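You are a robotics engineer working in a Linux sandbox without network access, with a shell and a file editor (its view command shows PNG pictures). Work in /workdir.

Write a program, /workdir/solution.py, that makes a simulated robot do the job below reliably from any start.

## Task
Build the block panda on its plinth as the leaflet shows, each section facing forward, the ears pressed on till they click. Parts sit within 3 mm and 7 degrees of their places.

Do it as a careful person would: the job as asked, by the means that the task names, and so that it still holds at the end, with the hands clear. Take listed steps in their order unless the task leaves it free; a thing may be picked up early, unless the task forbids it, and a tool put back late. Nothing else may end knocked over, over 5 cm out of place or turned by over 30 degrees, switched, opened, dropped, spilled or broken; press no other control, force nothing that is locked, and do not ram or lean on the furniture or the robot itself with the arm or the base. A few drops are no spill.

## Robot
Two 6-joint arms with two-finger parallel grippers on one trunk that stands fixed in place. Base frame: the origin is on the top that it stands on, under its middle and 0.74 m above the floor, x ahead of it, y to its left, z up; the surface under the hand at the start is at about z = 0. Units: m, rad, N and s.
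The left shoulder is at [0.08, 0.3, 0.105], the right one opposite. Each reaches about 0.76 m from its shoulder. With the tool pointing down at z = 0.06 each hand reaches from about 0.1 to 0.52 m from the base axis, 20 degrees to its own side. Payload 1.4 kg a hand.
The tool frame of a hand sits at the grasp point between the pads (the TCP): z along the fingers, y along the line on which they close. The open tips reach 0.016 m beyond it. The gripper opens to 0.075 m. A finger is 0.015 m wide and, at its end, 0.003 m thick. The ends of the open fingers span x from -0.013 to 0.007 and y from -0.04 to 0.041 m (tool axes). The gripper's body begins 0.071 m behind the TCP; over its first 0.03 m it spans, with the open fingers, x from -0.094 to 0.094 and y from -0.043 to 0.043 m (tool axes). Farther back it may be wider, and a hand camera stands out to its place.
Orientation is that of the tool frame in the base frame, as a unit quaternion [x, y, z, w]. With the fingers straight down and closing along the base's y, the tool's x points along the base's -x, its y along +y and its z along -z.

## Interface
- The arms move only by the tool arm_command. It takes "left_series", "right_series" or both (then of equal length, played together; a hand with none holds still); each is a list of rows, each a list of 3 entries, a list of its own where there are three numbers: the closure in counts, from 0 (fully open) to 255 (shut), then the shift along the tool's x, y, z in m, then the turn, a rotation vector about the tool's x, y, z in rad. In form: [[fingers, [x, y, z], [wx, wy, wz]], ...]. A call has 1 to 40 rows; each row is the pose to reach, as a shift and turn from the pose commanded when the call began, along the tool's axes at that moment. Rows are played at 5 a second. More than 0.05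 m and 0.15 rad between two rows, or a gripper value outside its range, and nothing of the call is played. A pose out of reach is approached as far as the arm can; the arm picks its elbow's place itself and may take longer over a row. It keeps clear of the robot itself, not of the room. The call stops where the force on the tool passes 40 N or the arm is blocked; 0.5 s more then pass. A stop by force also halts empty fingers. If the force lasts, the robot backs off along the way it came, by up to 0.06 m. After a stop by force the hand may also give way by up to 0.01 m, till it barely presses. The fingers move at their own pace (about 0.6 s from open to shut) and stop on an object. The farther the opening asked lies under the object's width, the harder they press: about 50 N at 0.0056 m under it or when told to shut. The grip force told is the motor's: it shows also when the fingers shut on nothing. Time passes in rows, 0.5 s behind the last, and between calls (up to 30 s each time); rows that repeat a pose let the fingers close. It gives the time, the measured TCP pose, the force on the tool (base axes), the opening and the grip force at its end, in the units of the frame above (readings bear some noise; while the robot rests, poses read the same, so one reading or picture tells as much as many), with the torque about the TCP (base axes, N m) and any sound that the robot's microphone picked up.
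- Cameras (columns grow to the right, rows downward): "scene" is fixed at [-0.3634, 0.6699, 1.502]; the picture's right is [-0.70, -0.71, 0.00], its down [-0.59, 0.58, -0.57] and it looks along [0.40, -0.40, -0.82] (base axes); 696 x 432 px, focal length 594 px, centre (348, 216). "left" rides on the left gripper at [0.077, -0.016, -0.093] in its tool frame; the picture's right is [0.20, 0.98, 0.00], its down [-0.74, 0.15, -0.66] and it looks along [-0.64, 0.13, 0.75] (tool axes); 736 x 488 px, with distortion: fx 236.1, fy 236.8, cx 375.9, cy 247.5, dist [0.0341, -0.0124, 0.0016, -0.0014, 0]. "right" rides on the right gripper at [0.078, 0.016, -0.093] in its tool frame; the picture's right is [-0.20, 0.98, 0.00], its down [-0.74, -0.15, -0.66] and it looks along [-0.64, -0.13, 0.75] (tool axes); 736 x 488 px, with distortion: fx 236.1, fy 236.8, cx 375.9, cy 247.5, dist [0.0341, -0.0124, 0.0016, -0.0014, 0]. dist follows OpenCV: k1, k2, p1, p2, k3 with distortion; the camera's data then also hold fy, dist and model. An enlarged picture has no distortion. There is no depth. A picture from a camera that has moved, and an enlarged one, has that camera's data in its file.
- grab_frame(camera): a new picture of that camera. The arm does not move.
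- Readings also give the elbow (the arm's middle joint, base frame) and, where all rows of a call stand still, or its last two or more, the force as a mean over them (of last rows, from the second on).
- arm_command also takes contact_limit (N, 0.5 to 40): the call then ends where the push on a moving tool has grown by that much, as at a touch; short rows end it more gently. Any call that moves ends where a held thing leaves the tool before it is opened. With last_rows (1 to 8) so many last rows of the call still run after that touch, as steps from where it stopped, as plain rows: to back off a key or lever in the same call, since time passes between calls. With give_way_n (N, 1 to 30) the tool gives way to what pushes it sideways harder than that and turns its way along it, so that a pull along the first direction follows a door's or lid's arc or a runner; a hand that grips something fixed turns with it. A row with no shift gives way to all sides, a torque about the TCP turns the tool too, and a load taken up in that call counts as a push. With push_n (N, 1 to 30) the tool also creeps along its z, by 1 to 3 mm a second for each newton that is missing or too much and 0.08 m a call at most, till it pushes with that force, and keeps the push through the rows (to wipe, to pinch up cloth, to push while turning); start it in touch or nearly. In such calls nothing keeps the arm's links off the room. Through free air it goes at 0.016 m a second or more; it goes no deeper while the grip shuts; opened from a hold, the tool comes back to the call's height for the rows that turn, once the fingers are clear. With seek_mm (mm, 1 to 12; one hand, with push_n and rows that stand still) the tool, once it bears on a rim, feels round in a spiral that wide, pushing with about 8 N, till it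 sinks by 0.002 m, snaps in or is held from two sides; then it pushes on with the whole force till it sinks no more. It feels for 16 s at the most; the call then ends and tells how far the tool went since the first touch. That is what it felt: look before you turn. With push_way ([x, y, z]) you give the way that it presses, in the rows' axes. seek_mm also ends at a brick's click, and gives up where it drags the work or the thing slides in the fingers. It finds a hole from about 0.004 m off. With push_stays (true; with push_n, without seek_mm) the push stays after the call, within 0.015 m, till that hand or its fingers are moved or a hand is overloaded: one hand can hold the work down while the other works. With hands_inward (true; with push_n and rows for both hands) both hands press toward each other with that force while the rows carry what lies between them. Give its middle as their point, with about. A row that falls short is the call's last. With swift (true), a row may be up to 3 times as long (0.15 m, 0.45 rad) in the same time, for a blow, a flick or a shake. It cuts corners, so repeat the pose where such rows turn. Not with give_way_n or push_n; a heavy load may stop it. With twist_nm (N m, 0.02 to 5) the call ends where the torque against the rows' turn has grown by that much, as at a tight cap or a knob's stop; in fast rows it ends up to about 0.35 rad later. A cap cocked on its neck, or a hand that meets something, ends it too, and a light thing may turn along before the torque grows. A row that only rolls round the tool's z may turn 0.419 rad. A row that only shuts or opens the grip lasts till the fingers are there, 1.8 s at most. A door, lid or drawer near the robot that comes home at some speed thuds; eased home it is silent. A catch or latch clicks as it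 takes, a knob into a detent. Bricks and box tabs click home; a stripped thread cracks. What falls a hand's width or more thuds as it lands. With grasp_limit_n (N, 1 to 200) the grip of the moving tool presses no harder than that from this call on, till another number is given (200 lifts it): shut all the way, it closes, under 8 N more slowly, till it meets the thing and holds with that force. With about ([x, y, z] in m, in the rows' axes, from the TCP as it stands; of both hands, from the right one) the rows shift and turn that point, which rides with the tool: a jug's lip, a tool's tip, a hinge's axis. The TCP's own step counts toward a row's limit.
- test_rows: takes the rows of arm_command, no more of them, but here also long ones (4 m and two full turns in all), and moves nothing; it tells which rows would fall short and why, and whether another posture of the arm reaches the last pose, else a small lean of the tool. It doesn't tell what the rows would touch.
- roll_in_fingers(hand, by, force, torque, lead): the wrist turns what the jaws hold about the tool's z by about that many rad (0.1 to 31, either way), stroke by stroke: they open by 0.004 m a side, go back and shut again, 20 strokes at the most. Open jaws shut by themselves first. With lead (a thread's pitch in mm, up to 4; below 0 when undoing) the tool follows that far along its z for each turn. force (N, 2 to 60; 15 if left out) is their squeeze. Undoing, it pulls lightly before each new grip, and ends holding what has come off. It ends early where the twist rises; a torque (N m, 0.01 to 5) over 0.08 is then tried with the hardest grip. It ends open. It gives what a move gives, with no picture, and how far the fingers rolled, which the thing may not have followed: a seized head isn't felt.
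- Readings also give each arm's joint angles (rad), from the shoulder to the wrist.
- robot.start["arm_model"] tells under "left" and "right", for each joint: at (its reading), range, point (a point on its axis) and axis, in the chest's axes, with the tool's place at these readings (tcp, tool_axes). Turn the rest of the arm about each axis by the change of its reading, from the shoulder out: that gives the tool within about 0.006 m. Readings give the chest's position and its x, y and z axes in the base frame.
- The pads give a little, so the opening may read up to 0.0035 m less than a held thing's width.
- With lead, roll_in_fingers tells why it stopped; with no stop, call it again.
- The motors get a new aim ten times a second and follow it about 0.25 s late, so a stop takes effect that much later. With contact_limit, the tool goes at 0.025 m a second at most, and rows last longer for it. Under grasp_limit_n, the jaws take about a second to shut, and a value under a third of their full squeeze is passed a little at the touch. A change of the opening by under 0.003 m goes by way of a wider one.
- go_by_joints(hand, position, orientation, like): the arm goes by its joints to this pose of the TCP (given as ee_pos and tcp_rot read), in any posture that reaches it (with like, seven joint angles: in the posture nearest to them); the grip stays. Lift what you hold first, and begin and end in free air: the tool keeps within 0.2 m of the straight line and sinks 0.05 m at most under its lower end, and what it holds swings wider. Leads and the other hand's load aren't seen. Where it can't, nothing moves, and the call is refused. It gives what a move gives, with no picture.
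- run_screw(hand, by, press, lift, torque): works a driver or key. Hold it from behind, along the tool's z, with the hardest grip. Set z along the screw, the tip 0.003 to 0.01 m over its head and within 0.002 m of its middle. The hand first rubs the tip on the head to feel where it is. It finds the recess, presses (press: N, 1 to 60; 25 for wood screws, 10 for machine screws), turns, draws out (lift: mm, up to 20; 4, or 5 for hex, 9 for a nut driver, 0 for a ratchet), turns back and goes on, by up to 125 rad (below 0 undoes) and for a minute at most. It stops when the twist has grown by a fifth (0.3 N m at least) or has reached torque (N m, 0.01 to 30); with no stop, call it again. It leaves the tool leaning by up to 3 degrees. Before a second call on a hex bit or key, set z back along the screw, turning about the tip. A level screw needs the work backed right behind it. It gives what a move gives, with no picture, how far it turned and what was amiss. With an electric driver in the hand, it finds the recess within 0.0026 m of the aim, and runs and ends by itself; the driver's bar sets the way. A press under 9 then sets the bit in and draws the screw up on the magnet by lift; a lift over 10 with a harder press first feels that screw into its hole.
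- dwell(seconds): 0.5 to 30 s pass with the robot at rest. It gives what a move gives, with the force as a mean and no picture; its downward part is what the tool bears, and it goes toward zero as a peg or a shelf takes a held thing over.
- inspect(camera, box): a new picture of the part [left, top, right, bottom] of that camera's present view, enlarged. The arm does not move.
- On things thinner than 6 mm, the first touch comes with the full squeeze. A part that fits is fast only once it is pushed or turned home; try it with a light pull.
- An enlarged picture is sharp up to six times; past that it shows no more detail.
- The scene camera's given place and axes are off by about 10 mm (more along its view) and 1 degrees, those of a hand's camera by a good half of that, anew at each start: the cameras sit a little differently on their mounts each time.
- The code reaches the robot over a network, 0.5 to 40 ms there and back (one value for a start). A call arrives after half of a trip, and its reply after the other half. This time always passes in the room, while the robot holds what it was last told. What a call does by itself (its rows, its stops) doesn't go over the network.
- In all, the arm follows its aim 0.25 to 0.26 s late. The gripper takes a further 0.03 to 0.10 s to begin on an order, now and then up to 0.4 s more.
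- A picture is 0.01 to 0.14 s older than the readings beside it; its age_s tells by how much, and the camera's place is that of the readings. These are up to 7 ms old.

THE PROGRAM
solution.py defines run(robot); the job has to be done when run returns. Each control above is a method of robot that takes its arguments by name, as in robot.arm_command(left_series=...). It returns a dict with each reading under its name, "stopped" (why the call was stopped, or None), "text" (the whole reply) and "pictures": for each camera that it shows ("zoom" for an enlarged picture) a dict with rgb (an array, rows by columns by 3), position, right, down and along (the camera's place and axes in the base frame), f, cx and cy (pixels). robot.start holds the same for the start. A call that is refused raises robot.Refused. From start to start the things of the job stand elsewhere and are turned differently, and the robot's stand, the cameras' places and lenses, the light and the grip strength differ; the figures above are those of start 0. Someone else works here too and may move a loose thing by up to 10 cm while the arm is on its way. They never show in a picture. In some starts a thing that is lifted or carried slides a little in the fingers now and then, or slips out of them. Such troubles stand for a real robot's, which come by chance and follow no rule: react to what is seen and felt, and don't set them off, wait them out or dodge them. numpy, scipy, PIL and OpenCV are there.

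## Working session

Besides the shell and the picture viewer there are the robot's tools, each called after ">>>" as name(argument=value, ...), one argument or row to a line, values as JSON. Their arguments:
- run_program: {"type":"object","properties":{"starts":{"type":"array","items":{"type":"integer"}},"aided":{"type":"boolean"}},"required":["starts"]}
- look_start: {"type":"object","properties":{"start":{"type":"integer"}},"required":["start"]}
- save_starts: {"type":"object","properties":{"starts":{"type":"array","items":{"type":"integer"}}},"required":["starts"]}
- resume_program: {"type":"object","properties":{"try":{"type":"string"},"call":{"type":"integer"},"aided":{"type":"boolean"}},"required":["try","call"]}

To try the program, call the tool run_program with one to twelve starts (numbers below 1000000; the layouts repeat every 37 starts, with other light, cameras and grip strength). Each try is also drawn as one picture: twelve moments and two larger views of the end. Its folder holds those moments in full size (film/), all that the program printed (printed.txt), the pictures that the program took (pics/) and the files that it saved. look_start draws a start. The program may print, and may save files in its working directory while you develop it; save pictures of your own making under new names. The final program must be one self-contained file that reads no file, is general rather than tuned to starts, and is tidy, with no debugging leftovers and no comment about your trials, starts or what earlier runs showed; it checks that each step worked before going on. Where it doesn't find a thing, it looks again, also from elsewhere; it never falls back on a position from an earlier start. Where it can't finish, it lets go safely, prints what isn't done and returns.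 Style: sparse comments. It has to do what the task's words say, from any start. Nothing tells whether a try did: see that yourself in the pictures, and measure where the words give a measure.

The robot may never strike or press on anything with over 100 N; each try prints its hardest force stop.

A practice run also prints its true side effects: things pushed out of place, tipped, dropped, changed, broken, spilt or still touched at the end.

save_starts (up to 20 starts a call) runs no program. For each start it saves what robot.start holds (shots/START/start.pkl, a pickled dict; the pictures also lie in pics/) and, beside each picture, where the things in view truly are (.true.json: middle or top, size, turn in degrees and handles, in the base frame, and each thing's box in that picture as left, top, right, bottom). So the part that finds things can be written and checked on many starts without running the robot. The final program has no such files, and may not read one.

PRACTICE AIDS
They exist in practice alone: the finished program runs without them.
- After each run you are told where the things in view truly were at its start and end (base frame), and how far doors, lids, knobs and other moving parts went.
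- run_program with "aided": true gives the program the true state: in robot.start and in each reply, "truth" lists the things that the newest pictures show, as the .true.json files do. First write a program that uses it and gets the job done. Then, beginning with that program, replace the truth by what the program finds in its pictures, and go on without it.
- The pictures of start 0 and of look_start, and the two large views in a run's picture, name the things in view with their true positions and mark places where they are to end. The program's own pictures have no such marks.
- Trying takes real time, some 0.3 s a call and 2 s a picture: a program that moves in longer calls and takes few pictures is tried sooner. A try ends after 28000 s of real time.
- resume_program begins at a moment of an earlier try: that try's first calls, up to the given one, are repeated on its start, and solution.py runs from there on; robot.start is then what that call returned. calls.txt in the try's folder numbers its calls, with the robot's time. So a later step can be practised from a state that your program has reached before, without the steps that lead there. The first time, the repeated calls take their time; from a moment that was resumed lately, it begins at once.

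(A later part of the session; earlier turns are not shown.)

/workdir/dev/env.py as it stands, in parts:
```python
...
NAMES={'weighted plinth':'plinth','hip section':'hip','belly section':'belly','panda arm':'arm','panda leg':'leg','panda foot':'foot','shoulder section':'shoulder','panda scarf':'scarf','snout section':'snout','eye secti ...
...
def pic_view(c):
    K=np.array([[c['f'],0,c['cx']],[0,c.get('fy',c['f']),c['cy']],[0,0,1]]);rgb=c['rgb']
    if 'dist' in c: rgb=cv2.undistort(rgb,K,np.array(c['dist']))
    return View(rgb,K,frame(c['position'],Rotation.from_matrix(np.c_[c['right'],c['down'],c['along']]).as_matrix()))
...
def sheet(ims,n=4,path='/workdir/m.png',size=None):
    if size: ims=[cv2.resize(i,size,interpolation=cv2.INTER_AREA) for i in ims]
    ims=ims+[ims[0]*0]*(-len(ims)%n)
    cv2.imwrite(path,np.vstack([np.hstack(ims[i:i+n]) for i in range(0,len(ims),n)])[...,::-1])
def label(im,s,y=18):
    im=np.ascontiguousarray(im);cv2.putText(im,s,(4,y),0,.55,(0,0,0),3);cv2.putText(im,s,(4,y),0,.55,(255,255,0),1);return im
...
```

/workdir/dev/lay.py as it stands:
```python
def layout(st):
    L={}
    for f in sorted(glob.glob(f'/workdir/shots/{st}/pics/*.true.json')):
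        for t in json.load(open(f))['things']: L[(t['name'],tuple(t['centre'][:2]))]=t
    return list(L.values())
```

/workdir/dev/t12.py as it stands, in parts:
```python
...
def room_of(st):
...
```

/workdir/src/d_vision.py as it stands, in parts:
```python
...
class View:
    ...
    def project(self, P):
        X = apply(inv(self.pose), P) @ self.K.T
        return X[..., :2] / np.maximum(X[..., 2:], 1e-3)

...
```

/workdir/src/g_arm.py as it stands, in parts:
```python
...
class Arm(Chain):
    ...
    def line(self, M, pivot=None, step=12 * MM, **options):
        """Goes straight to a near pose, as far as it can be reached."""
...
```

```bash
cd /workdir; cat dev/env.py dev/x2.py dev/x3.py dev/v3.py dev/v1.py dev/v2.py dev/fake.py dev/f1.py; cat solution.py; ls runs; du -sh runs; df -h . | tail -1
```

```text
import glob,sys,pickle,os,time,json
os.environ["OPENBLAS_NUM_THREADS"]="1"
for _f in sorted(glob.glob('/workdir/src/*.py')): exec(compile(open(_f).read(),_f,'exec'),globals())
np.set_printoptions(precision=4,suppress=True,linewidth=170)
NAMES={'weighted plinth':'plinth','hip section':'hip','belly section':'belly','panda arm':'arm','panda leg':'leg','panda foot':'foot','shoulder section':'shoulder','panda scarf':'scarf','snout section':'snout','eye section':'eyes','head top':'head','panda ear':'ear'}
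def true_pose(t):
    k=NAMES[t['name']];s=SHAPES[k];M=frame(t['centre'])@turn(2,t['yaw']*DEG)
    hz=(s.lo[2]+s.hi[2]+(PEG_HEIGHT if len(s.pegs) else 0))/2
    return k,M@shift(-s.middle[0],-s.middle[1],-hz)
def pic_view(c):
    K=np.array([[c['f'],0,c['cx']],[0,c.get('fy',c['f']),c['cy']],[0,0,1]]);rgb=c['rgb']
    if 'dist' in c: rgb=cv2.undistort(rgb,K,np.array(c['dist']))
    return View(rgb,K,frame(c['position'],Rotation.from_matrix(np.c_[c['right'],c['down'],c['along']]).as_matrix()))
def overlay(view,bodies,fine=True,gam=.7,col=(255,0,255),mode='body'):
    d=Drawing(view,bodies,fine);g=d.group[d.face]
    if mode=='body': g=(d.body[d.face]+1)*64+d.colour[g]*2+(d.kind[g]==0)*(g>0)
    g=g.astype(np.uint16);e=cv2.dilate(g,np.ones((2,2)))!=cv2.erode(g,np.ones((2,2)))
    o=((view.rgb/255.)**gam*255).astype(np.uint8);o[e]=o[e]*.35+np.array(col)*.65;return o
def sheet(ims,n=4,path='/workdir/m.png',size=None):
    if size: ims=[cv2.resize(i,size,interpolation=cv2.INTER_AREA) for i in ims]
    ims=ims+[ims[0]*0]*(-len(ims)%n)
    cv2.imwrite(path,np.vstack([np.hstack(ims[i:i+n]) for i in range(0,len(ims),n)])[...,::-1])
def label(im,s,y=18):
    im=np.ascontiguousarray(im);cv2.putText(im,s,(4,y),0,.55,(0,0,0),3);cv2.putText(im,s,(4,y),0,.55,(255,255,0),1);return im
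def fmt(d): return np.r_[d[:3]/MM,d[3:]/DEG].round(2)
exec(open('/workdir/dev/lay.py').read())
import re,traceback
LOG=[]
def start_no(): return int(re.search(r'start(\d+)',os.getcwd()).group(1))
def wrap(cls,name,after):
    f=getattr(cls,name) if cls else globals()[name]
    def g(*a,**k):
        t=time.time();r=f(*a,**k);after(r,time.time()-t,*a,**k);return r
    if cls: setattr(cls,name,g)
    else: globals()[name]=g
def pack(v): return (np.clip(v.rgb,0,255).astype(np.uint8),v.K,v.pose.copy(),v.valid>.5)
def kind_of(s): return next((k for k in SHAPES if SHAPES[k] is s),None)
def on_guess(r,dt,view,*a): 
    LOG.append(('guess',pack(view),a[:5],[(kind_of(s),M) for s,M in a[5]],a[6],[(g.score,g.kind,g.rigid.pose,tuple(g.match)) for g in r]))
    say(' guess %d %.1fs'%(len(LOG)-1,dt),'tipped'*(len(a[3])>1),a[0][:2].round(2),[(g.kind,round(g.score),np.round(g.match[:3],2).tolist()) for g in r[:2]])
def say(*a):
    with open('detail.txt','a') as f: print(*a,file=f)
wrap(None,'guesses',on_guess)
wrap(Sight,'overview',lambda r,dt,s,arm: LOG.append(('frame',pack(r),arm.hand,arm.reading,[(t.kind,t.pose) for t in s.room.things])))
wrap(Sight,'forget',lambda r,dt,s,t: say('FORGET',t.kind,t.middle()))
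wrap(Sight,'second_look',lambda r,dt,s,t: say('second look',t.kind,round(t.lead)))
wrap(Arm,'find_mount',lambda r,dt,arm,views: LOG.append(('mount',[pack(v) for v in views],arm.mount,arm.gap)))
wrap(Sight,'travel',lambda r,dt,s,arm,q,*a,**k: say('travel %.1fs'%dt,arm.hand,arm.tool()[:3,3].round(2),fmt(offset(arm.tool(q),arm.tool())).round(1)))
def compare(room):
    T=[true_pose(t) for t in layout(start_no()%37) if t['name'] in NAMES];out=[];E=[]
    for t in room.things:
        k,M=min(T,key=lambda a:norm(apply(a[1],SHAPES[a[0]].middle)-t.middle()));d=min([offset(M@W,t.pose) for W in [HERE]+[HALF_TURN]*(k in SYMMETRIC)],key=lambda d:norm(d[3:]))
        if k!=t.kind or norm(d[:3])>.006 or norm(d[3:])>4*DEG: out.append((t.kind,k,t.middle().round(2).tolist(),fmt(d).round().tolist()))
        else: E.append(fmt(d))
    print('n',len(room.things),'max err',abs(np.array(E)).max(0).round(1),'bad',out,'mat',room.mat[:2,3].round(3),'leaf',room.leaflet[:2,3].round(3))
def run(robot):
    open('detail.txt','w');t0=time.time()
    arms=[Arm(robot,h) for h in HANDS];room=Room()
    for a,b in zip(arms,arms[::-1]): a.other=b
    S=Sight(room,arms,Planner(room,arms))
    try:
        S.survey()
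        compare(room);print('views',sum(l[0]=='frame' for l in LOG),'real %.0f'%(time.time()-t0),S.missing(),[(a.offsets/DEG).round(1) for a in arms])
        for s in S.sightings: say(s.arm.hand,s.thing.kind,fmt(offset(s.thing.pose,s.arm.camera(s.reading)@s.relative)))
    except Exception: traceback.print_exc(file=sys.stdout)
    pickle.dump(LOG,open('log.pkl','wb'))
exec(open('/workdir/dev/x2.py').read().split("def ru"+"n(")[0])
def on_play(r,dt,arm,path,**o):
    R=arm.reply;say('  play',arm.hand[0],len(path),o or '','err',fmt(offset(arm.tool(path[-1]),arm.tool())).round(1),'F',np.round(R[arm.hand+'_ft_force']),'gap %.1f'%(arm.gap/MM),(r or '')[:90],{k:v for k,v in R.items() if k not in KEYS and 'allow' not in k and 'mean f' not in k} or '', 'CLICK' if 'click' in R['text'] else '')
    if 'click' in R['text'] or 'push_n' in o: say('     TEXT',R['text'].replace('\n',' | '))
wrap(Arm,'play',on_play)
def on_stack(r,dt,job,arm,thing,n,holding=True):
    v,part,own,m,mh=job.last;LOG.append(('stack',pack(v),[(thing.kind,part.pose)]+[(t.kind,own.pose if t.step==STEPS[n].base else t.pose) for t in job.built().values()]))
    say(' see %d %.1fs'%(len(LOG)-1,dt),thing.kind,fmt(offset(HERE,inv(r[1])@r[0])).round(1),np.round(m[:3],2),np.round(mh[:3],2))
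wrap(Job,'see_stack',on_stack)
def on_refit(r,dt,view,rigid,others,starts):
    LOG.append(('refit',pack(view),[(kind_of(s),M) for s,M in rigid.placed()+others],len(rigid.bodies)));say('  refit %d %.1fs'%(len(LOG)-1,dt),kind_of(rigid.bodies[0][0]),np.round(r[:3],2))
wrap(None,'refit',on_refit)
wrap(Planner,'next_move',lambda p,dt,*a: say('PLAN %.1fs'%dt,p and (p.thing.kind,p.arm.hand,p.final,CARES.index(p.care),round(p.hold['width']/MM),'tilt',round(tilt_of(p.thing.pose@p.hold['pose'])/DEG),round(tilt_of(p.goal@p.hold['pose'])/DEG))))
wrap(Job,'take',lambda r,dt,job,p: say(' grip',fmt(offset(inv(p.hold['pose']),job.grip))))
Trouble.__init__=lambda s,m: (Exception.__init__(s,m),say('TROUBLE',m))[0]
def run(robot):
    global KEYS
    open('detail.txt','w');t0=time.time();KEYS=set(robot.start)|{'stopped'}
    job=Job(robot)
    try:
        job.sight.survey();compare(job.room);print('real %.0f'%(time.time()-t0))
        for n in range(1,LAST+1):
            job.do_step(n)
    except Exception: traceback.print_exc(file=sys.stdout)
    print('built',max(job.built()),'real %.0f'%(time.time()-t0))
    pickle.dump(LOG,open('log.pkl','wb'))
exec(open('/workdir/dev/v1.py').read().split("if __name__")[0])
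L=pickle.load(open(f'runs/{sys.argv[1]}/log.pkl','rb'));ims=[];sz=int(sys.argv[2])
sel=[int(a) for a in sys.argv[3:]] or [n for n,l in enumerate(L) if l[0]=='stack']
for n in sel:
    l=L[abs(n)];v=unpack(l[1]);v.rgb*=(.6+.4*v.valid[...,None]);k=sz/v.size[0];v=v.scaled(k) 
    B=[(SHAPES[k],M) for k,M in l[2]] if l[0] in('stack','refit') else [(SHAPES[g[1]],g[2]) for g in l[5][:1]] if l[0]=='guess' else [(SHAPES[k],M) for k,M in l[4]]
    o=overlay(v,B if n>=0 and B else [(SHAPES['ear'],shift(z=-9))],False)
    ims.append(label(cv2.resize(o,(sz,sz*o.shape[0]//o.shape[1])),f'{n}'))
sheet(ims,min(len(ims),max(1,1500//sz)))
exec(open('/workdir/dev/env.py').read())
def unpack(p): return View(p[0].astype(np.float32),p[1],p[2],p[3].astype(np.float32))
if __name__=='__main__':
  L=pickle.load(open(f'runs/{sys.argv[1]}/log.pkl','rb'));ims=[]
  for n,l in enumerate(L):
    if l[0]=='guess' and (len(sys.argv)<3 or str(n) in sys.argv[2:]):
        v=unpack(l[1]);v.rgb*=(.5+.5*v.valid[...,None]);g=l[5]
        o=overlay(v,[(SHAPES[g[0][1]],g[0][2])] if g else [(SHAPES['ear'],shift(z=-9))],False)
        ims.append(label(cv2.resize(o,(220,220),interpolation=cv2.INTER_AREA),f'{n} {g[0][1] if g else ""}'))
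  sheet(ims,7)
exec(open('/workdir/dev/v1.py').read().split("if __name__")[0])
L=pickle.load(open(f'runs/{sys.argv[1]}/log.pkl','rb'));mx,my=map(float,sys.argv[2:4])
G=np.stack(np.meshgrid(np.arange(.75,-.1,-.0015),np.arange(.8,-.6,-.0015),.009,indexing='ij'),-1)[:,:,0];acc=np.zeros(G.shape);W=np.zeros(G.shape[:2])+1e-9
for l in [l for l in L if l[0]=='frame'][3:]:
    v=unpack(l[1]);uv=v.project(G).astype(np.float32);w=cv2.remap(v.valid,uv,None,1)/norm(G-v.pose[:3,3])**8;acc+=cv2.remap(v.rgb,uv,None,1)*w[...,None];W+=w
im=np.uint8(acc/W[...,None]);p=lambda x,y:(int((.8-y)/.0015),int((.75-x)/.0015))
cv2.rectangle(im,p(mx-.16,my-.395),p(mx+.16,my+.395),(255,0,255),1);cv2.imwrite('m.png',im[...,::-1])
"""A kinematic stand-in robot, only to shake out the program's logic offline."""
exec(open('/workdir/dev/t12.py').read().split("if __name__")[0].replace("exec(open('/workdir/dev/env.py').read());",""))
RGB={WHITE:(215,208,190),BLACK:(52,53,49),RED:(175,55,45),YELLOW:(200,150,30),GREY:(130,126,118),BROWN:(122,88,60),MAT:(72,100,72),WOOD:(178,155,118),OTHER:(190,190,185)}
def box_shape(lo,hi,col):
    s=Shape();ring=np.array([[lo[0],lo[1]],[hi[0],lo[1]],[hi[0],hi[1]],[lo[0],hi[1]]]);s.boxes.append([lo,hi]);s.add(np.c_[ring,[hi[2]]*4],col,0,(9,9,0))
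    for k in range(4): s.add(upright_quad(ring[k],ring[(k+1)%4],lo[2],hi[2]),col,2+k,(9,9,0))
    return s.finish()
class Fake:
    class Refused(Exception): pass
    def __init__(s,st,seed=0):
        s.rng=rng=np.random.default_rng(seed);s.room=room_of(st);s.start=d=pickle.load(open(f'/workdir/shots/{st}/start.pkl','rb'));s.t=0;s.calls=0
        s.q={h:np.delete(d[h+'_joint angles'],2) for h in HANDS};s.off={h:rng.normal(size=6)*2*DEG for h in HANDS};s.gap=dict.fromkeys(HANDS,.075);s.held={}
        s.mount={h:nudge(inv(links(h,s.q[h])[-1])@pic_view(d['pictures'][h]).pose,rng.normal(size=6)*[.003,.003,.003,.008,.008,.008]) for h in HANDS}
        s.K=pic_view(d['pictures']['left']).K;s.leaf=[(box_shape((0,y,z),(.005,y+.042,z+.03),WHITE),s.room.leaflet@turn(1,LEAFLET_LEAN)) for y in np.arange(-.21,.2,.042) for z in np.arange(0,.29,.03)];s.hook=None;s.worst=1
    def tool(s,h): return links(h,s.q[h]+s.off[h])[-1]
    def draw(s,h,K,R=np.eye(3)):
        v=View(np.zeros((488,736,3),np.float32),K,s.tool(h)@s.mount[h]@frame(R=R));px=np.moveaxis(np.indices((488,736))[::-1],0,-1)
        g=v.on_level(px,.009);im=np.empty((488,736,3),np.float32);im[:]=RGB[WOOD];im[(abs(apply(inv(s.room.mat),g))[...,:2]<MAT_SIZE[:2]/2).all(2)]=RGB[MAT];im[(g[...,0]<-.08)|(g[...,0]>.74)]=RGB[OTHER]
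        im[v.cover([solid(s.room.leaflet@turn(1,LEAFLET_LEAN),(0,-.21,0),(.004,.21,.3))])]=RGB[WHITE]
        d=Drawing(v,[t.body() for t in s.room.things]+[(f,s.tool(h)@M) for f,M in fingers(s.gap[h])],True,2)
        tab=np.float32([np.array(RGB[c])*(1 if k==0 or k==26 else .55+.37*((k*7)%11)/11) for c,k in zip(d.colour,d.kind)])[d.group][d.face]
        a=cv2.resize(np.float32(d.face>0),(736,488),interpolation=cv2.INTER_AREA)[...,None];tab[d.face==0]=0
        im=im*(1-a)+cv2.resize(tab,(736,488),interpolation=cv2.INTER_AREA);im=smooth(im,.7)+s.rng.standard_normal(im.shape,np.float32)*2
        s.calls+=1
        return dict(rgb=np.clip(im,0,255).astype(np.uint8),f=K[0,0],cx=K[0,2],cy=K[1,2])
    def grab_frame(s,camera): K=s.K.copy();K[1,1]=K[0,0];return dict(pictures={camera:s.draw(camera,K)})
    def inspect(s,camera,box):
        k=736/(box[2]-box[0]);K=np.array([[s.K[0,0]*k,0,(s.K[0,2]-box[0])*k],[0,s.K[0,0]*k,(s.K[1,2]-box[1])*k],[0,0,1]]);return dict(pictures={'zoom':s.draw(camera,K)})
    def reply(s,stopped=None):
        r=dict(stopped=stopped,time=s.t,text='');s.calls+=1
        for h in HANDS: r.update({h+'_joint angles':np.insert(s.q[h],2,0),h+'_finger_gap':s.gap[h],h+'_ft_force':[0,0,0],h+'_finger_force':50.*(h in s.held)})
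        return r
    def dwell(s,seconds): s.t+=seconds;return s.reply()
    def arm_command(s,left_series=None,right_series=None,**o):
        h,rows=('left',left_series) if left_series else ('right',right_series);A=links(h,s.q[h])[-1];last=HERE;assert 0<len(rows)<=40
        if s.hook: s.hook(s)
        for c,p,w in rows:
            M=frame(p,rot(w));d=offset(last,M);last=M;s.t+=.2
            if norm(d[:3])>.05 or norm(d[3:])>.15: raise s.Refused(str(d))
            q=joints_for(h,A@M)
            if np.isfinite(q).all(): s.q[h]=np.clip(q,JOINT_LOW,JOINT_HIGH)
            want=.075*(1-c/255);T=s.tool(h)
            if h in s.held:
                t,G=s.held[h];t.pose=T@G
                if 'contact_limit' in o:
                    B=moved(t.pose,balls(skin(t.shape.lo+[.008,.008,0],t.shape.hi-[.008,.008,0],.008),0));S=np.array([x for u in s.room.things if u is not t for x in solids(u.shape,u.pose)[:len(u.shape.boxes)]]+mat_solids(s.room.mat)+STAND[:1]);e=clearance(B,S)-.0005*0
                    if e<-.0005:
                        s.q[h]=joints_for(h,shift(z=-e-.0005)@T)-s.off[h];t.pose=s.tool(h)@G;r=s.reply('contact');r['text']='click'*(t.kind=='ear');return r
                if want>s.gap[h]: 
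                    del s.held[h];t.pose=frame(t.middle())@turn(2,heading(t.pose))@frame(-t.shape.middle) if t.upright() else t.pose
            if h not in s.held:
                if want<s.gap[h]-.001:
                    for t in s.room.things:
                        a,b=spans(t.shape,(inv(t.pose)@T)[None],PAD[None]);a,b=a[0,0],b[0,0]
                        if -s.gap[h]/2-.002<a<b<s.gap[h]/2+.002 and b-a>want:
                            t.pose=frame(-T[:3,1]*(a+b)/2)@t.pose;s.held[h]=t,inv(T)@t.pose;want=b-a
                s.gap[h]=want
            B=moved(T,hand_balls(h,s.gap[h]));e=clearance(B,s.room.obstacles([t for t,_ in s.held.values()]))
            if e<-.003 and e<s.worst-.002: s.worst=e;print('  FAKE touch %.1f'%(e/MM),h,T[:3,3].round(3))
        s.t+=.5
        return s.reply()
exec(open('/workdir/solution.py').read());exec(open('/workdir/dev/fake.py').read())
st=int(sys.argv[1]);os.makedirs(f'/tmp/f_start{st}',exist_ok=True);os.chdir(f'/tmp/f_start{st}');R=Fake(st,int(sys.argv[2]) if sys.argv[2:] else 0);t0=time.time();run(R)
print([(R.off[h]/DEG).round(1) for h in HANDS],R.t,R.calls,time.time()-t0)
LAST=15;exec(open('/workdir/dev/env.py').read());exec(open('/workdir/dev/x3.py').read())
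002_start1
003_start1
004_start1
005_start11
005_start9
006_start14
006_start15
006_start16
006_start3
006_start5
006_start6
007_start1
008_start1
009_start0
010_start0
011_start0
011_start8
012_start0
013_start0
013_start1
014_start0
014_start1
fake
1.5G	runs
/dev/vda        252G  3.2G   78G   4% /
```

```bash
cd /workdir; grep -E "^ see|PLAN|TROUBLE|grip" runs/014_start1/detail.txt | cut -c1-150 | tail -60; python dev/v3.py 014_start1 300 $(grep -E "^ see" runs/014_start1/detail.txt | awk '{print $2}' | tail -20)
```

```text
PLAN 0.1s ('hip', 'left', True, 0, 40, 'tilt', 36, 37)
 grip [ 0.73  0.58 -0.2  -0.3   0.36  0.05]
 see 121 2.0s hip [-3.1  0.3 28.2  1.2  0.4  0.2] [0.86 0.99 0.36] [1.01 1.   0.38]
 see 124 1.4s hip [ 0.8  0.5 10.5  0.4 -0.6 -0.1] [0.75 0.99 0.35] [1.   1.   0.35]
 see 127 1.4s hip [-0.3  0.   0.9  0.7 -0.8 -0.1] [0.6  0.98 0.34] [1.   0.99 0.38]
 see 130 1.3s hip [-0.2  0.   0.6  0.4 -0.3 -0.2] [0.62 0.99 0.38] [1.04 0.99 0.37]
PLAN 0.1s ('belly', 'right', True, 0, 48, 'tilt', 12, 13)
 grip [ 0.36  0.1   0.06 -0.2   0.29 -0.3 ]
 see 136 2.1s belly [ 2.6  1.6 23.2 -1.   0.7 -0.3] [0.6  0.99 0.32] [0.99 0.99 0.33]
 see 139 1.8s belly [-0.9  0.9 10.5 -0.2 -0.1  0.1] [0.6  0.99 0.3 ] [0.99 0.99 0.3 ]
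 see 142 1.6s belly [ 0.4  0.2 12.   0.4  0.  -0.1] [0.61 0.99 0.31] [0.99 0.99 0.3 ]
 see 145 1.8s belly [-0.3 -0.1  0.7 -0.   0.2  0.2] [0.57 0.99 0.31] [1.   0.99 0.31]
 see 148 1.4s belly [ 0.1 -0.2  0.2 -0.5  1.4  0.2] [0.57 0.99 0.3 ] [1.04 0.99 0.36]
PLAN 0.3s ('arm', 'right', True, 0, 32, 'tilt', 24, 25)
 grip [-0.43 -0.02 -0.38 -0.01  0.23  0.34]
 see 154 1.8s arm [-9.8 -0.9 23.7 -0.  -1.3 -0.4] [0.52 0.99 0.32] [0.95 0.98 0.45]
 see 157 1.7s arm [ 0.  -0.9 11.2 -0.2 -0.   0.2] [0.53 0.99 0.28] [0.96 0.97 0.41]
 see 160 2.3s arm [-0.9  0.3  1.5 -0.5 -1.2  0.5] [0.5  0.99 0.33] [0.94 0.95 0.46]
 see 163 1.3s arm [-0.4  0.3  0.7 -0.2 -1.   0.4] [0.53 0.99 0.4 ] [1.05 0.96 0.45]
PLAN 0.2s ('arm', 'right', True, 0, 32, 'tilt', 24, 24)
 grip [ 0.19 -0.07 -0.59  0.13  0.14  0.02]
 see 169 2.0s arm [ 7.3  2.5 22.2  0.6  1.4  0.4] [0.81 0.98 0.39] [0.63 1.   0.51]
 see 172 1.7s arm [-0.2 -2.3 13.8  0.2  0.2 -0.3] [0.83 0.98 0.33] [0.36 1.   0.51]
 see 175 1.3s arm [ 0.7  0.9 13.3  0.  -0.1 -0. ] [0.83 0.99 0.33] [0.36 1.   0.57]
 see 178 1.3s arm [-0.6  0.1  8.9  0.5 -0.3  0.2] [0.84 0.99 0.37] [0.28 1.   0.6 ]
 see 181 1.3s arm [ 0.5  0.3 11.6  0.1 -0.2 -0.1] [0.83 0.99 0.34] [0.33 1.   0.56]
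 see 184 1.5s arm [-0.9 -0.3  9.9 -0.  -0.2  0. ] [0.83 0.99 0.34] [0.29 1.   0.59]
 see 187 1.3s arm [ 0.1  0.2 11.8 -0.2  0.1  0.1] [0.84 0.99 0.32] [0.33 1.   0.55]
 see 190 1.3s arm [-1.   0.   0.8 -0.3 -2.   0.2] [0.84 0.99 0.36] [0.14 1.   0.6 ]
 see 193 1.6s arm [ 1.3 -0.3  0.2 -0.8 -3.3 -0.4] [0.79 0.97 0.37] [0.32 0.98 0.39]
PLAN 0.3s ('leg', 'right', True, 0, 32, 'tilt', 18, 18)
 grip [-0.06 -0.25  2.36  0.53 -0.34  0.1 ]
 see 199 2.1s leg [  2.8 -13.1  25.9   0.6   0.1  -0.2] [0.52 0.82 0.21] [0.97 0.98 0.32]
 see 202 1.8s leg [-0.6 -1.9 13.1 -0.1  0.1 -0.6] [0.54 0.86 0.18] [0.97 0.98 0.27]
 see 205 1.9s leg [-1.  -1.3 12.9 -0.  -0.1 -0.6] [0.53 0.88 0.17] [0.97 0.99 0.27]
 see 208 1.9s leg [-0.1  0.4 12.5  0.3 -0.2  0.1] [0.54 0.91 0.16] [0.96 0.99 0.27]
 see 211 1.8s leg [-0.4 -4.1  3.4 -1.6  0.1  0.7] [0.48 0.89 0.2 ] [0.97 0.99 0.35]
 see 214 2.0s leg [-1.2 -2.4 14.9  1.6 -0.1 -0.4] [0.54 0.88 0.11] [0.97 0.99 0.24]
 see 217 2.1s leg [ -2.6 -12.8  21.2   0.1  -1.6  -0.6] [0.54 0.9  0.05] [0.97 0.99 0.28]
 see 220 2.3s leg [ -6.7 -42.2  34.3  -0.5  -1.4  -0.2] [0.49 0.86 0.01] [0.97 0.99 0.35]
TROUBLE the right hand was stopped
```

View /workdir/m.png

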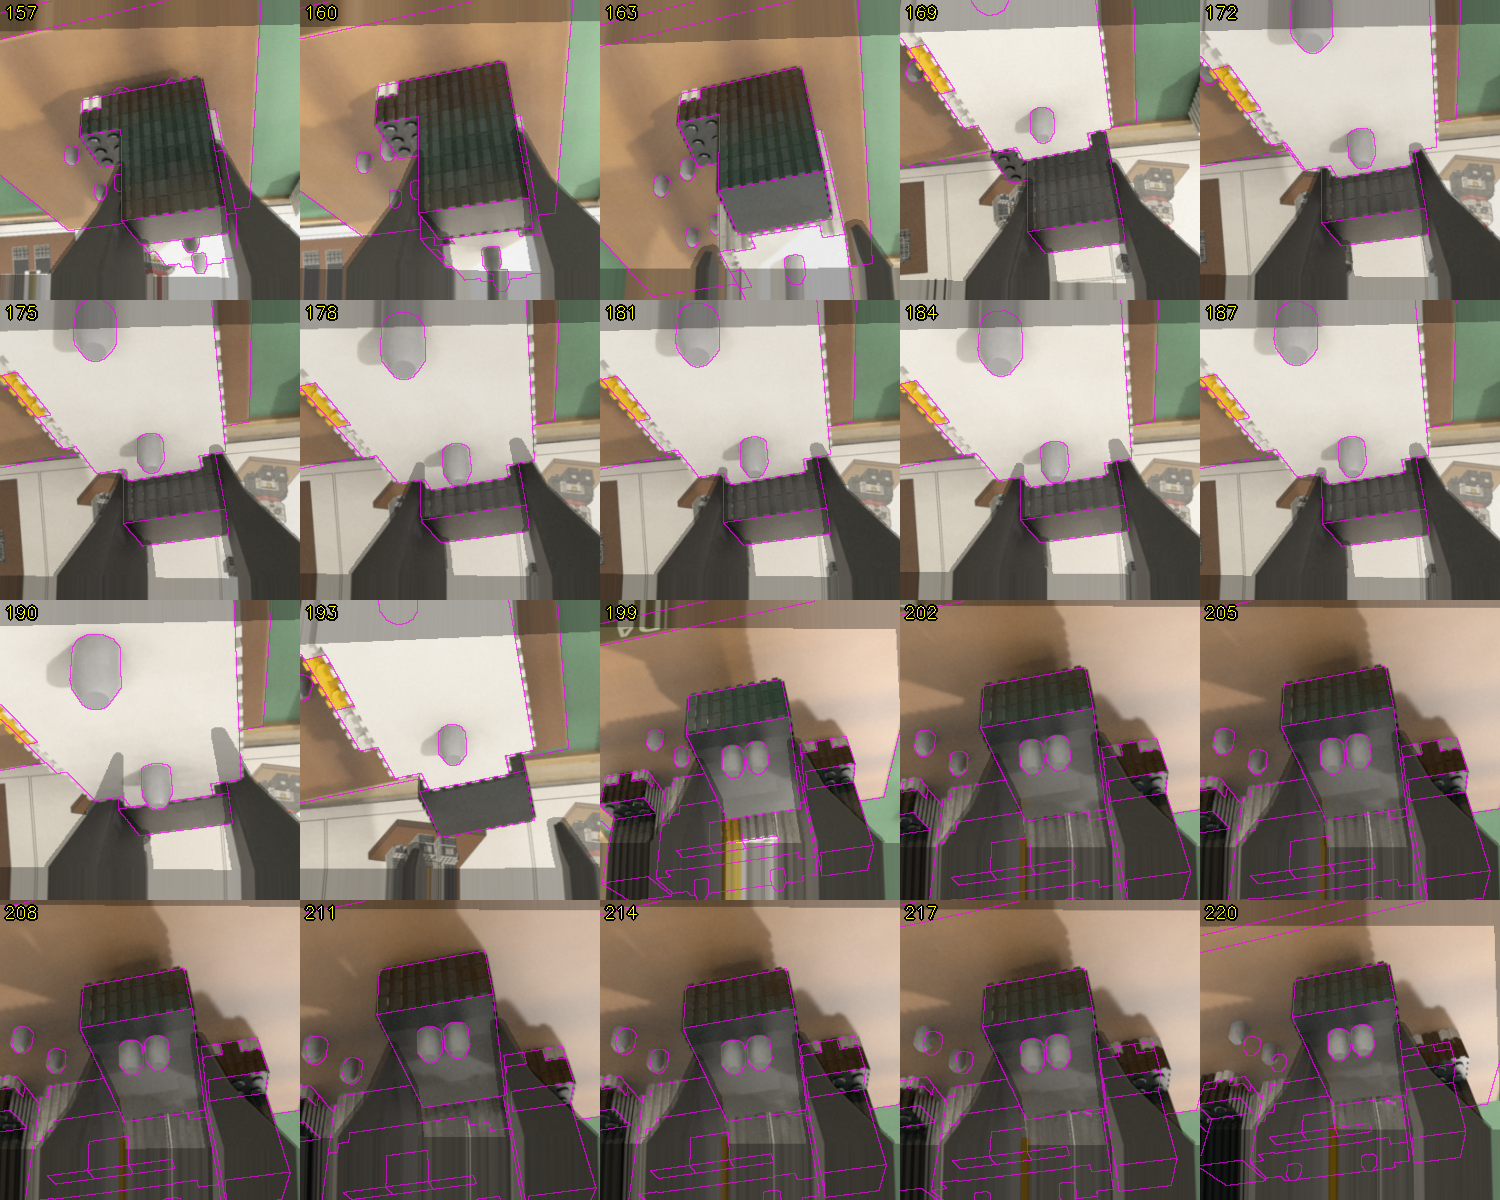

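```bash
cd /workdir; cat dev/lay.py; cat > /tmp/a.py <<'E'
exec(open('/workdir/dev/env.py').read());exec(open('/workdir/dev/lay.py').read())
import collections
for st in range(20):
    L=layout(st);oth=[(t['name'][:14],np.round(t['centre'][:2],2).tolist()) for t in L if t['name'] not in NAMES]
    P=np.array([t['centre'] for t in L if t['name'] in NAMES and t['name']!='weighted plinth']);pl=[t for t in L if t['name']=='weighted plinth']
    print(st,len(P),'x',P[:,0].min().round(2),P[:,0].max().round(2),'y',P[:,1].min().round(2),P[:,1].max().round(2),'pl',pl and (np.round(pl[0]['centre'][:2],2).tolist(),round(pl[0]['yaw'])),oth)
E
python /tmp/a.py; sed -n 1,14p dev/t12.py | cut -c1-260
```

```text
def layout(st):
    L={}
    for f in sorted(glob.glob(f'/workdir/shots/{st}/pics/*.true.json')):
        for t in json.load(open(f))['things']: L[(t['name'],tuple(t['centre'][:2]))]=t
    return list(L.values())
0 15 x 0.1 0.56 y -0.35 0.32 pl ([0.35, 0.02], 14) []
1 15 x 0.08 0.47 y -0.45 0.35 pl ([0.4, -0.13], 9) []
2 15 x 0.12 0.59 y -0.31 0.42 pl ([0.38, -0.02], -88) []
3 14 x 0.09 0.42 y -0.21 0.66 pl ([0.4, 0.2], -3) [('green project ', [0.34, 0.2])]
4 15 x 0.12 0.63 y -0.36 0.26 pl ([0.36, -0.04], -90) []
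5 14 x 0.1 0.6 y -0.42 0.26 pl ([0.36, -0.1], -90) [('green project ', [0.34, -0.1])]
6 14 x 0.11 0.58 y -0.31 0.32 pl ([0.4, 0.01], -98) [('green project ', [0.34, 0.0])]
7 15 x 0.09 0.56 y -0.12 0.53 pl ([0.32, 0.23], 87) []
8 14 x 0.1 0.46 y -0.34 0.29 pl ([0.36, -0.04], -90) [('green project ', [0.34, -0.04])]
9 15 x 0.12 0.62 y -0.37 0.27 pl ([0.38, -0.02], -89) []
10 15 x 0.08 0.54 y -0.13 0.63 pl ([0.36, 0.2], -90) []
11 15 x 0.07 0.49 y -0.28 0.49 pl ([0.36, 0.06], -85) []
12 15 x -0.0 0.44 y -0.21 0.5 pl ([0.32, 0.14], -90) []
13 14 x -0.01 0.48 y -0.06 0.59 pl ([0.31, 0.22], -1) [('green project ', [0.3, 0.26])]
14 14 x 0.15 0.55 y -0.34 0.36 pl ([0.36, 0.0], -90) [('green project ', [0.34, 0.0])]
15 14 x 0.13 0.54 y -0.41 0.33 pl ([0.39, -0.01], 165) [('green project ', [0.34, -0.1])]
16 14 x 0.12 0.55 y -0.11 0.62 pl ([0.36, 0.2], -90) [('green project ', [0.34, 0.2])]
17 15 x 0.11 0.4 y -0.46 0.39 pl ([0.36, -0.03], 86) []
18 15 x 0.12 0.55 y -0.23 0.55 pl ([0.36, 0.1], -90) []
19 15 x 0.22 0.61 y -0.43 0.26 pl ([0.36, -0.1], -90) []
exec(open('/workdir/dev/env.py').read());exec(open('/workdir/dev/lay.py').read())
def room_of(st):
    L=layout(st);room=Room();room.floor[:]=1
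    room.things=[Thing(*true_pose(t)) for t in L if t['name'] in NAMES]
    best=None
    for x in (.345,.295):
        for y in np.arange(-.145,.31,.05):
            room.mat=shift(x,y);e=sum(abs(apply(t.pose,t.shape.corners)[:,2].min()-room.level(t.middle()))>.004 for t in room.things)+abs(y-room.things[0].pose[1,3])*3+abs(x+.02-room.things[0].pose[0,3])*3
            if best is None or e<best[0]: best=(e,x,y)
    room.mat=shift(*best[1:]);room.leaflet=shift(best[1]+.19,best[2])
    if st in (2,9): room.leaflet=shift(.535,{2:-.025,9:-.07}[st])
    for t in room.things: t.pose[2,3]+=room.level(t.middle())-apply(t.pose,t.shape.corners)[:,2].min()
    return room
if __name__=='__main__':
```

```bash
cd /workdir; python - <<'E'
import pickle
L=pickle.load(open('runs/014_start1/log.pkl','rb'))
print([n for n,l in enumerate(L) if l[0]=='frame'])
E
python dev/v1.py 014_start1
```

```text
[0, 2, 5, 7, 9, 12, 14, 23, 31, 36, 41, 42, 45, 46, 56, 67, 76, 81, 82, 87, 94, 99, 102, 103, 108, 115, 116, 131, 149, 164, 194]
```

View /workdir/m.png

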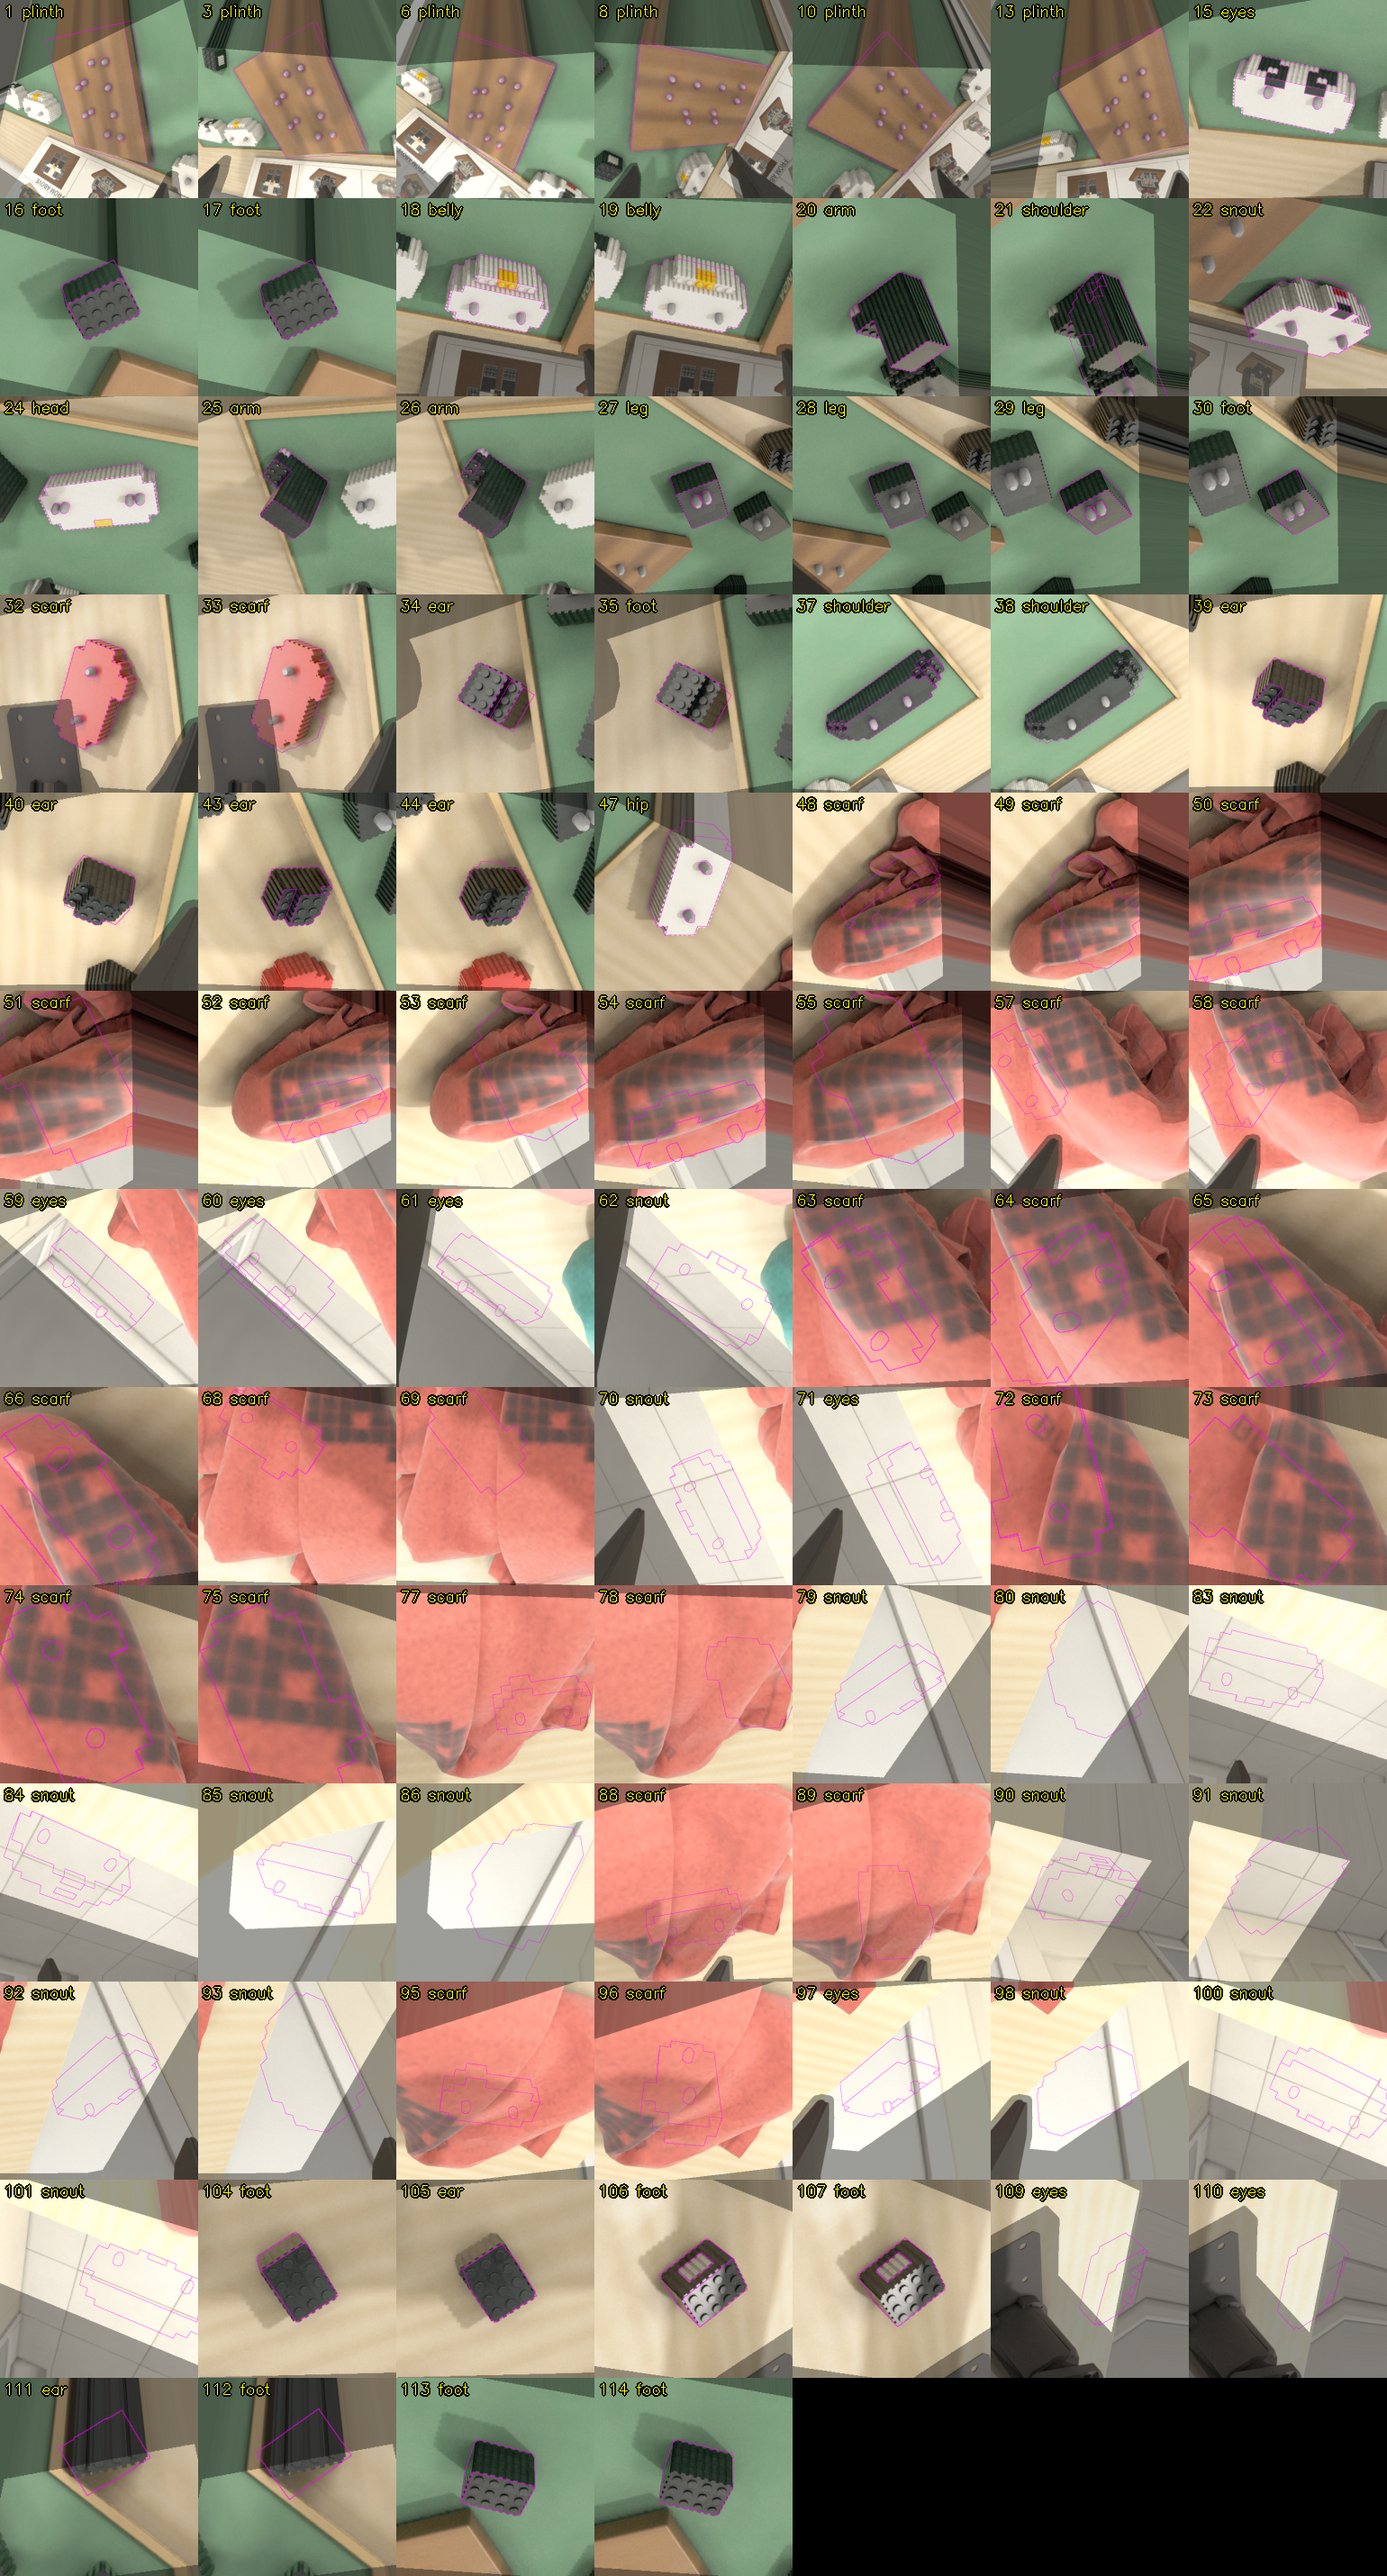

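```bash
cd /workdir; cat > /tmp/a.py <<'E'
exec(open('/workdir/dev/t12.py').read().split("if __name__")[0])
ims=[]
for st in (1,0,3,11,17,19):
    d=pickle.load(open(f'/workdir/shots/{st}/start.pkl','rb'));v=pic_view(d['pictures']['scene']);r=room_of(st);im=np.ascontiguousarray(v.rgb.copy())
    for dy in (-.55,.55):
        a,b=v.project(np.array([[-.08,r.mat[1,3]+dy,0],[.74,r.mat[1,3]+dy,0]])).astype(int);cv2.line(im,tuple(a.tolist()),tuple(b.tolist()),(255,0,255),1)
    ims.append(label(im,str(st)))
sheet(ims,2)
E
python /tmp/a.py
```

```text
(no output)
```

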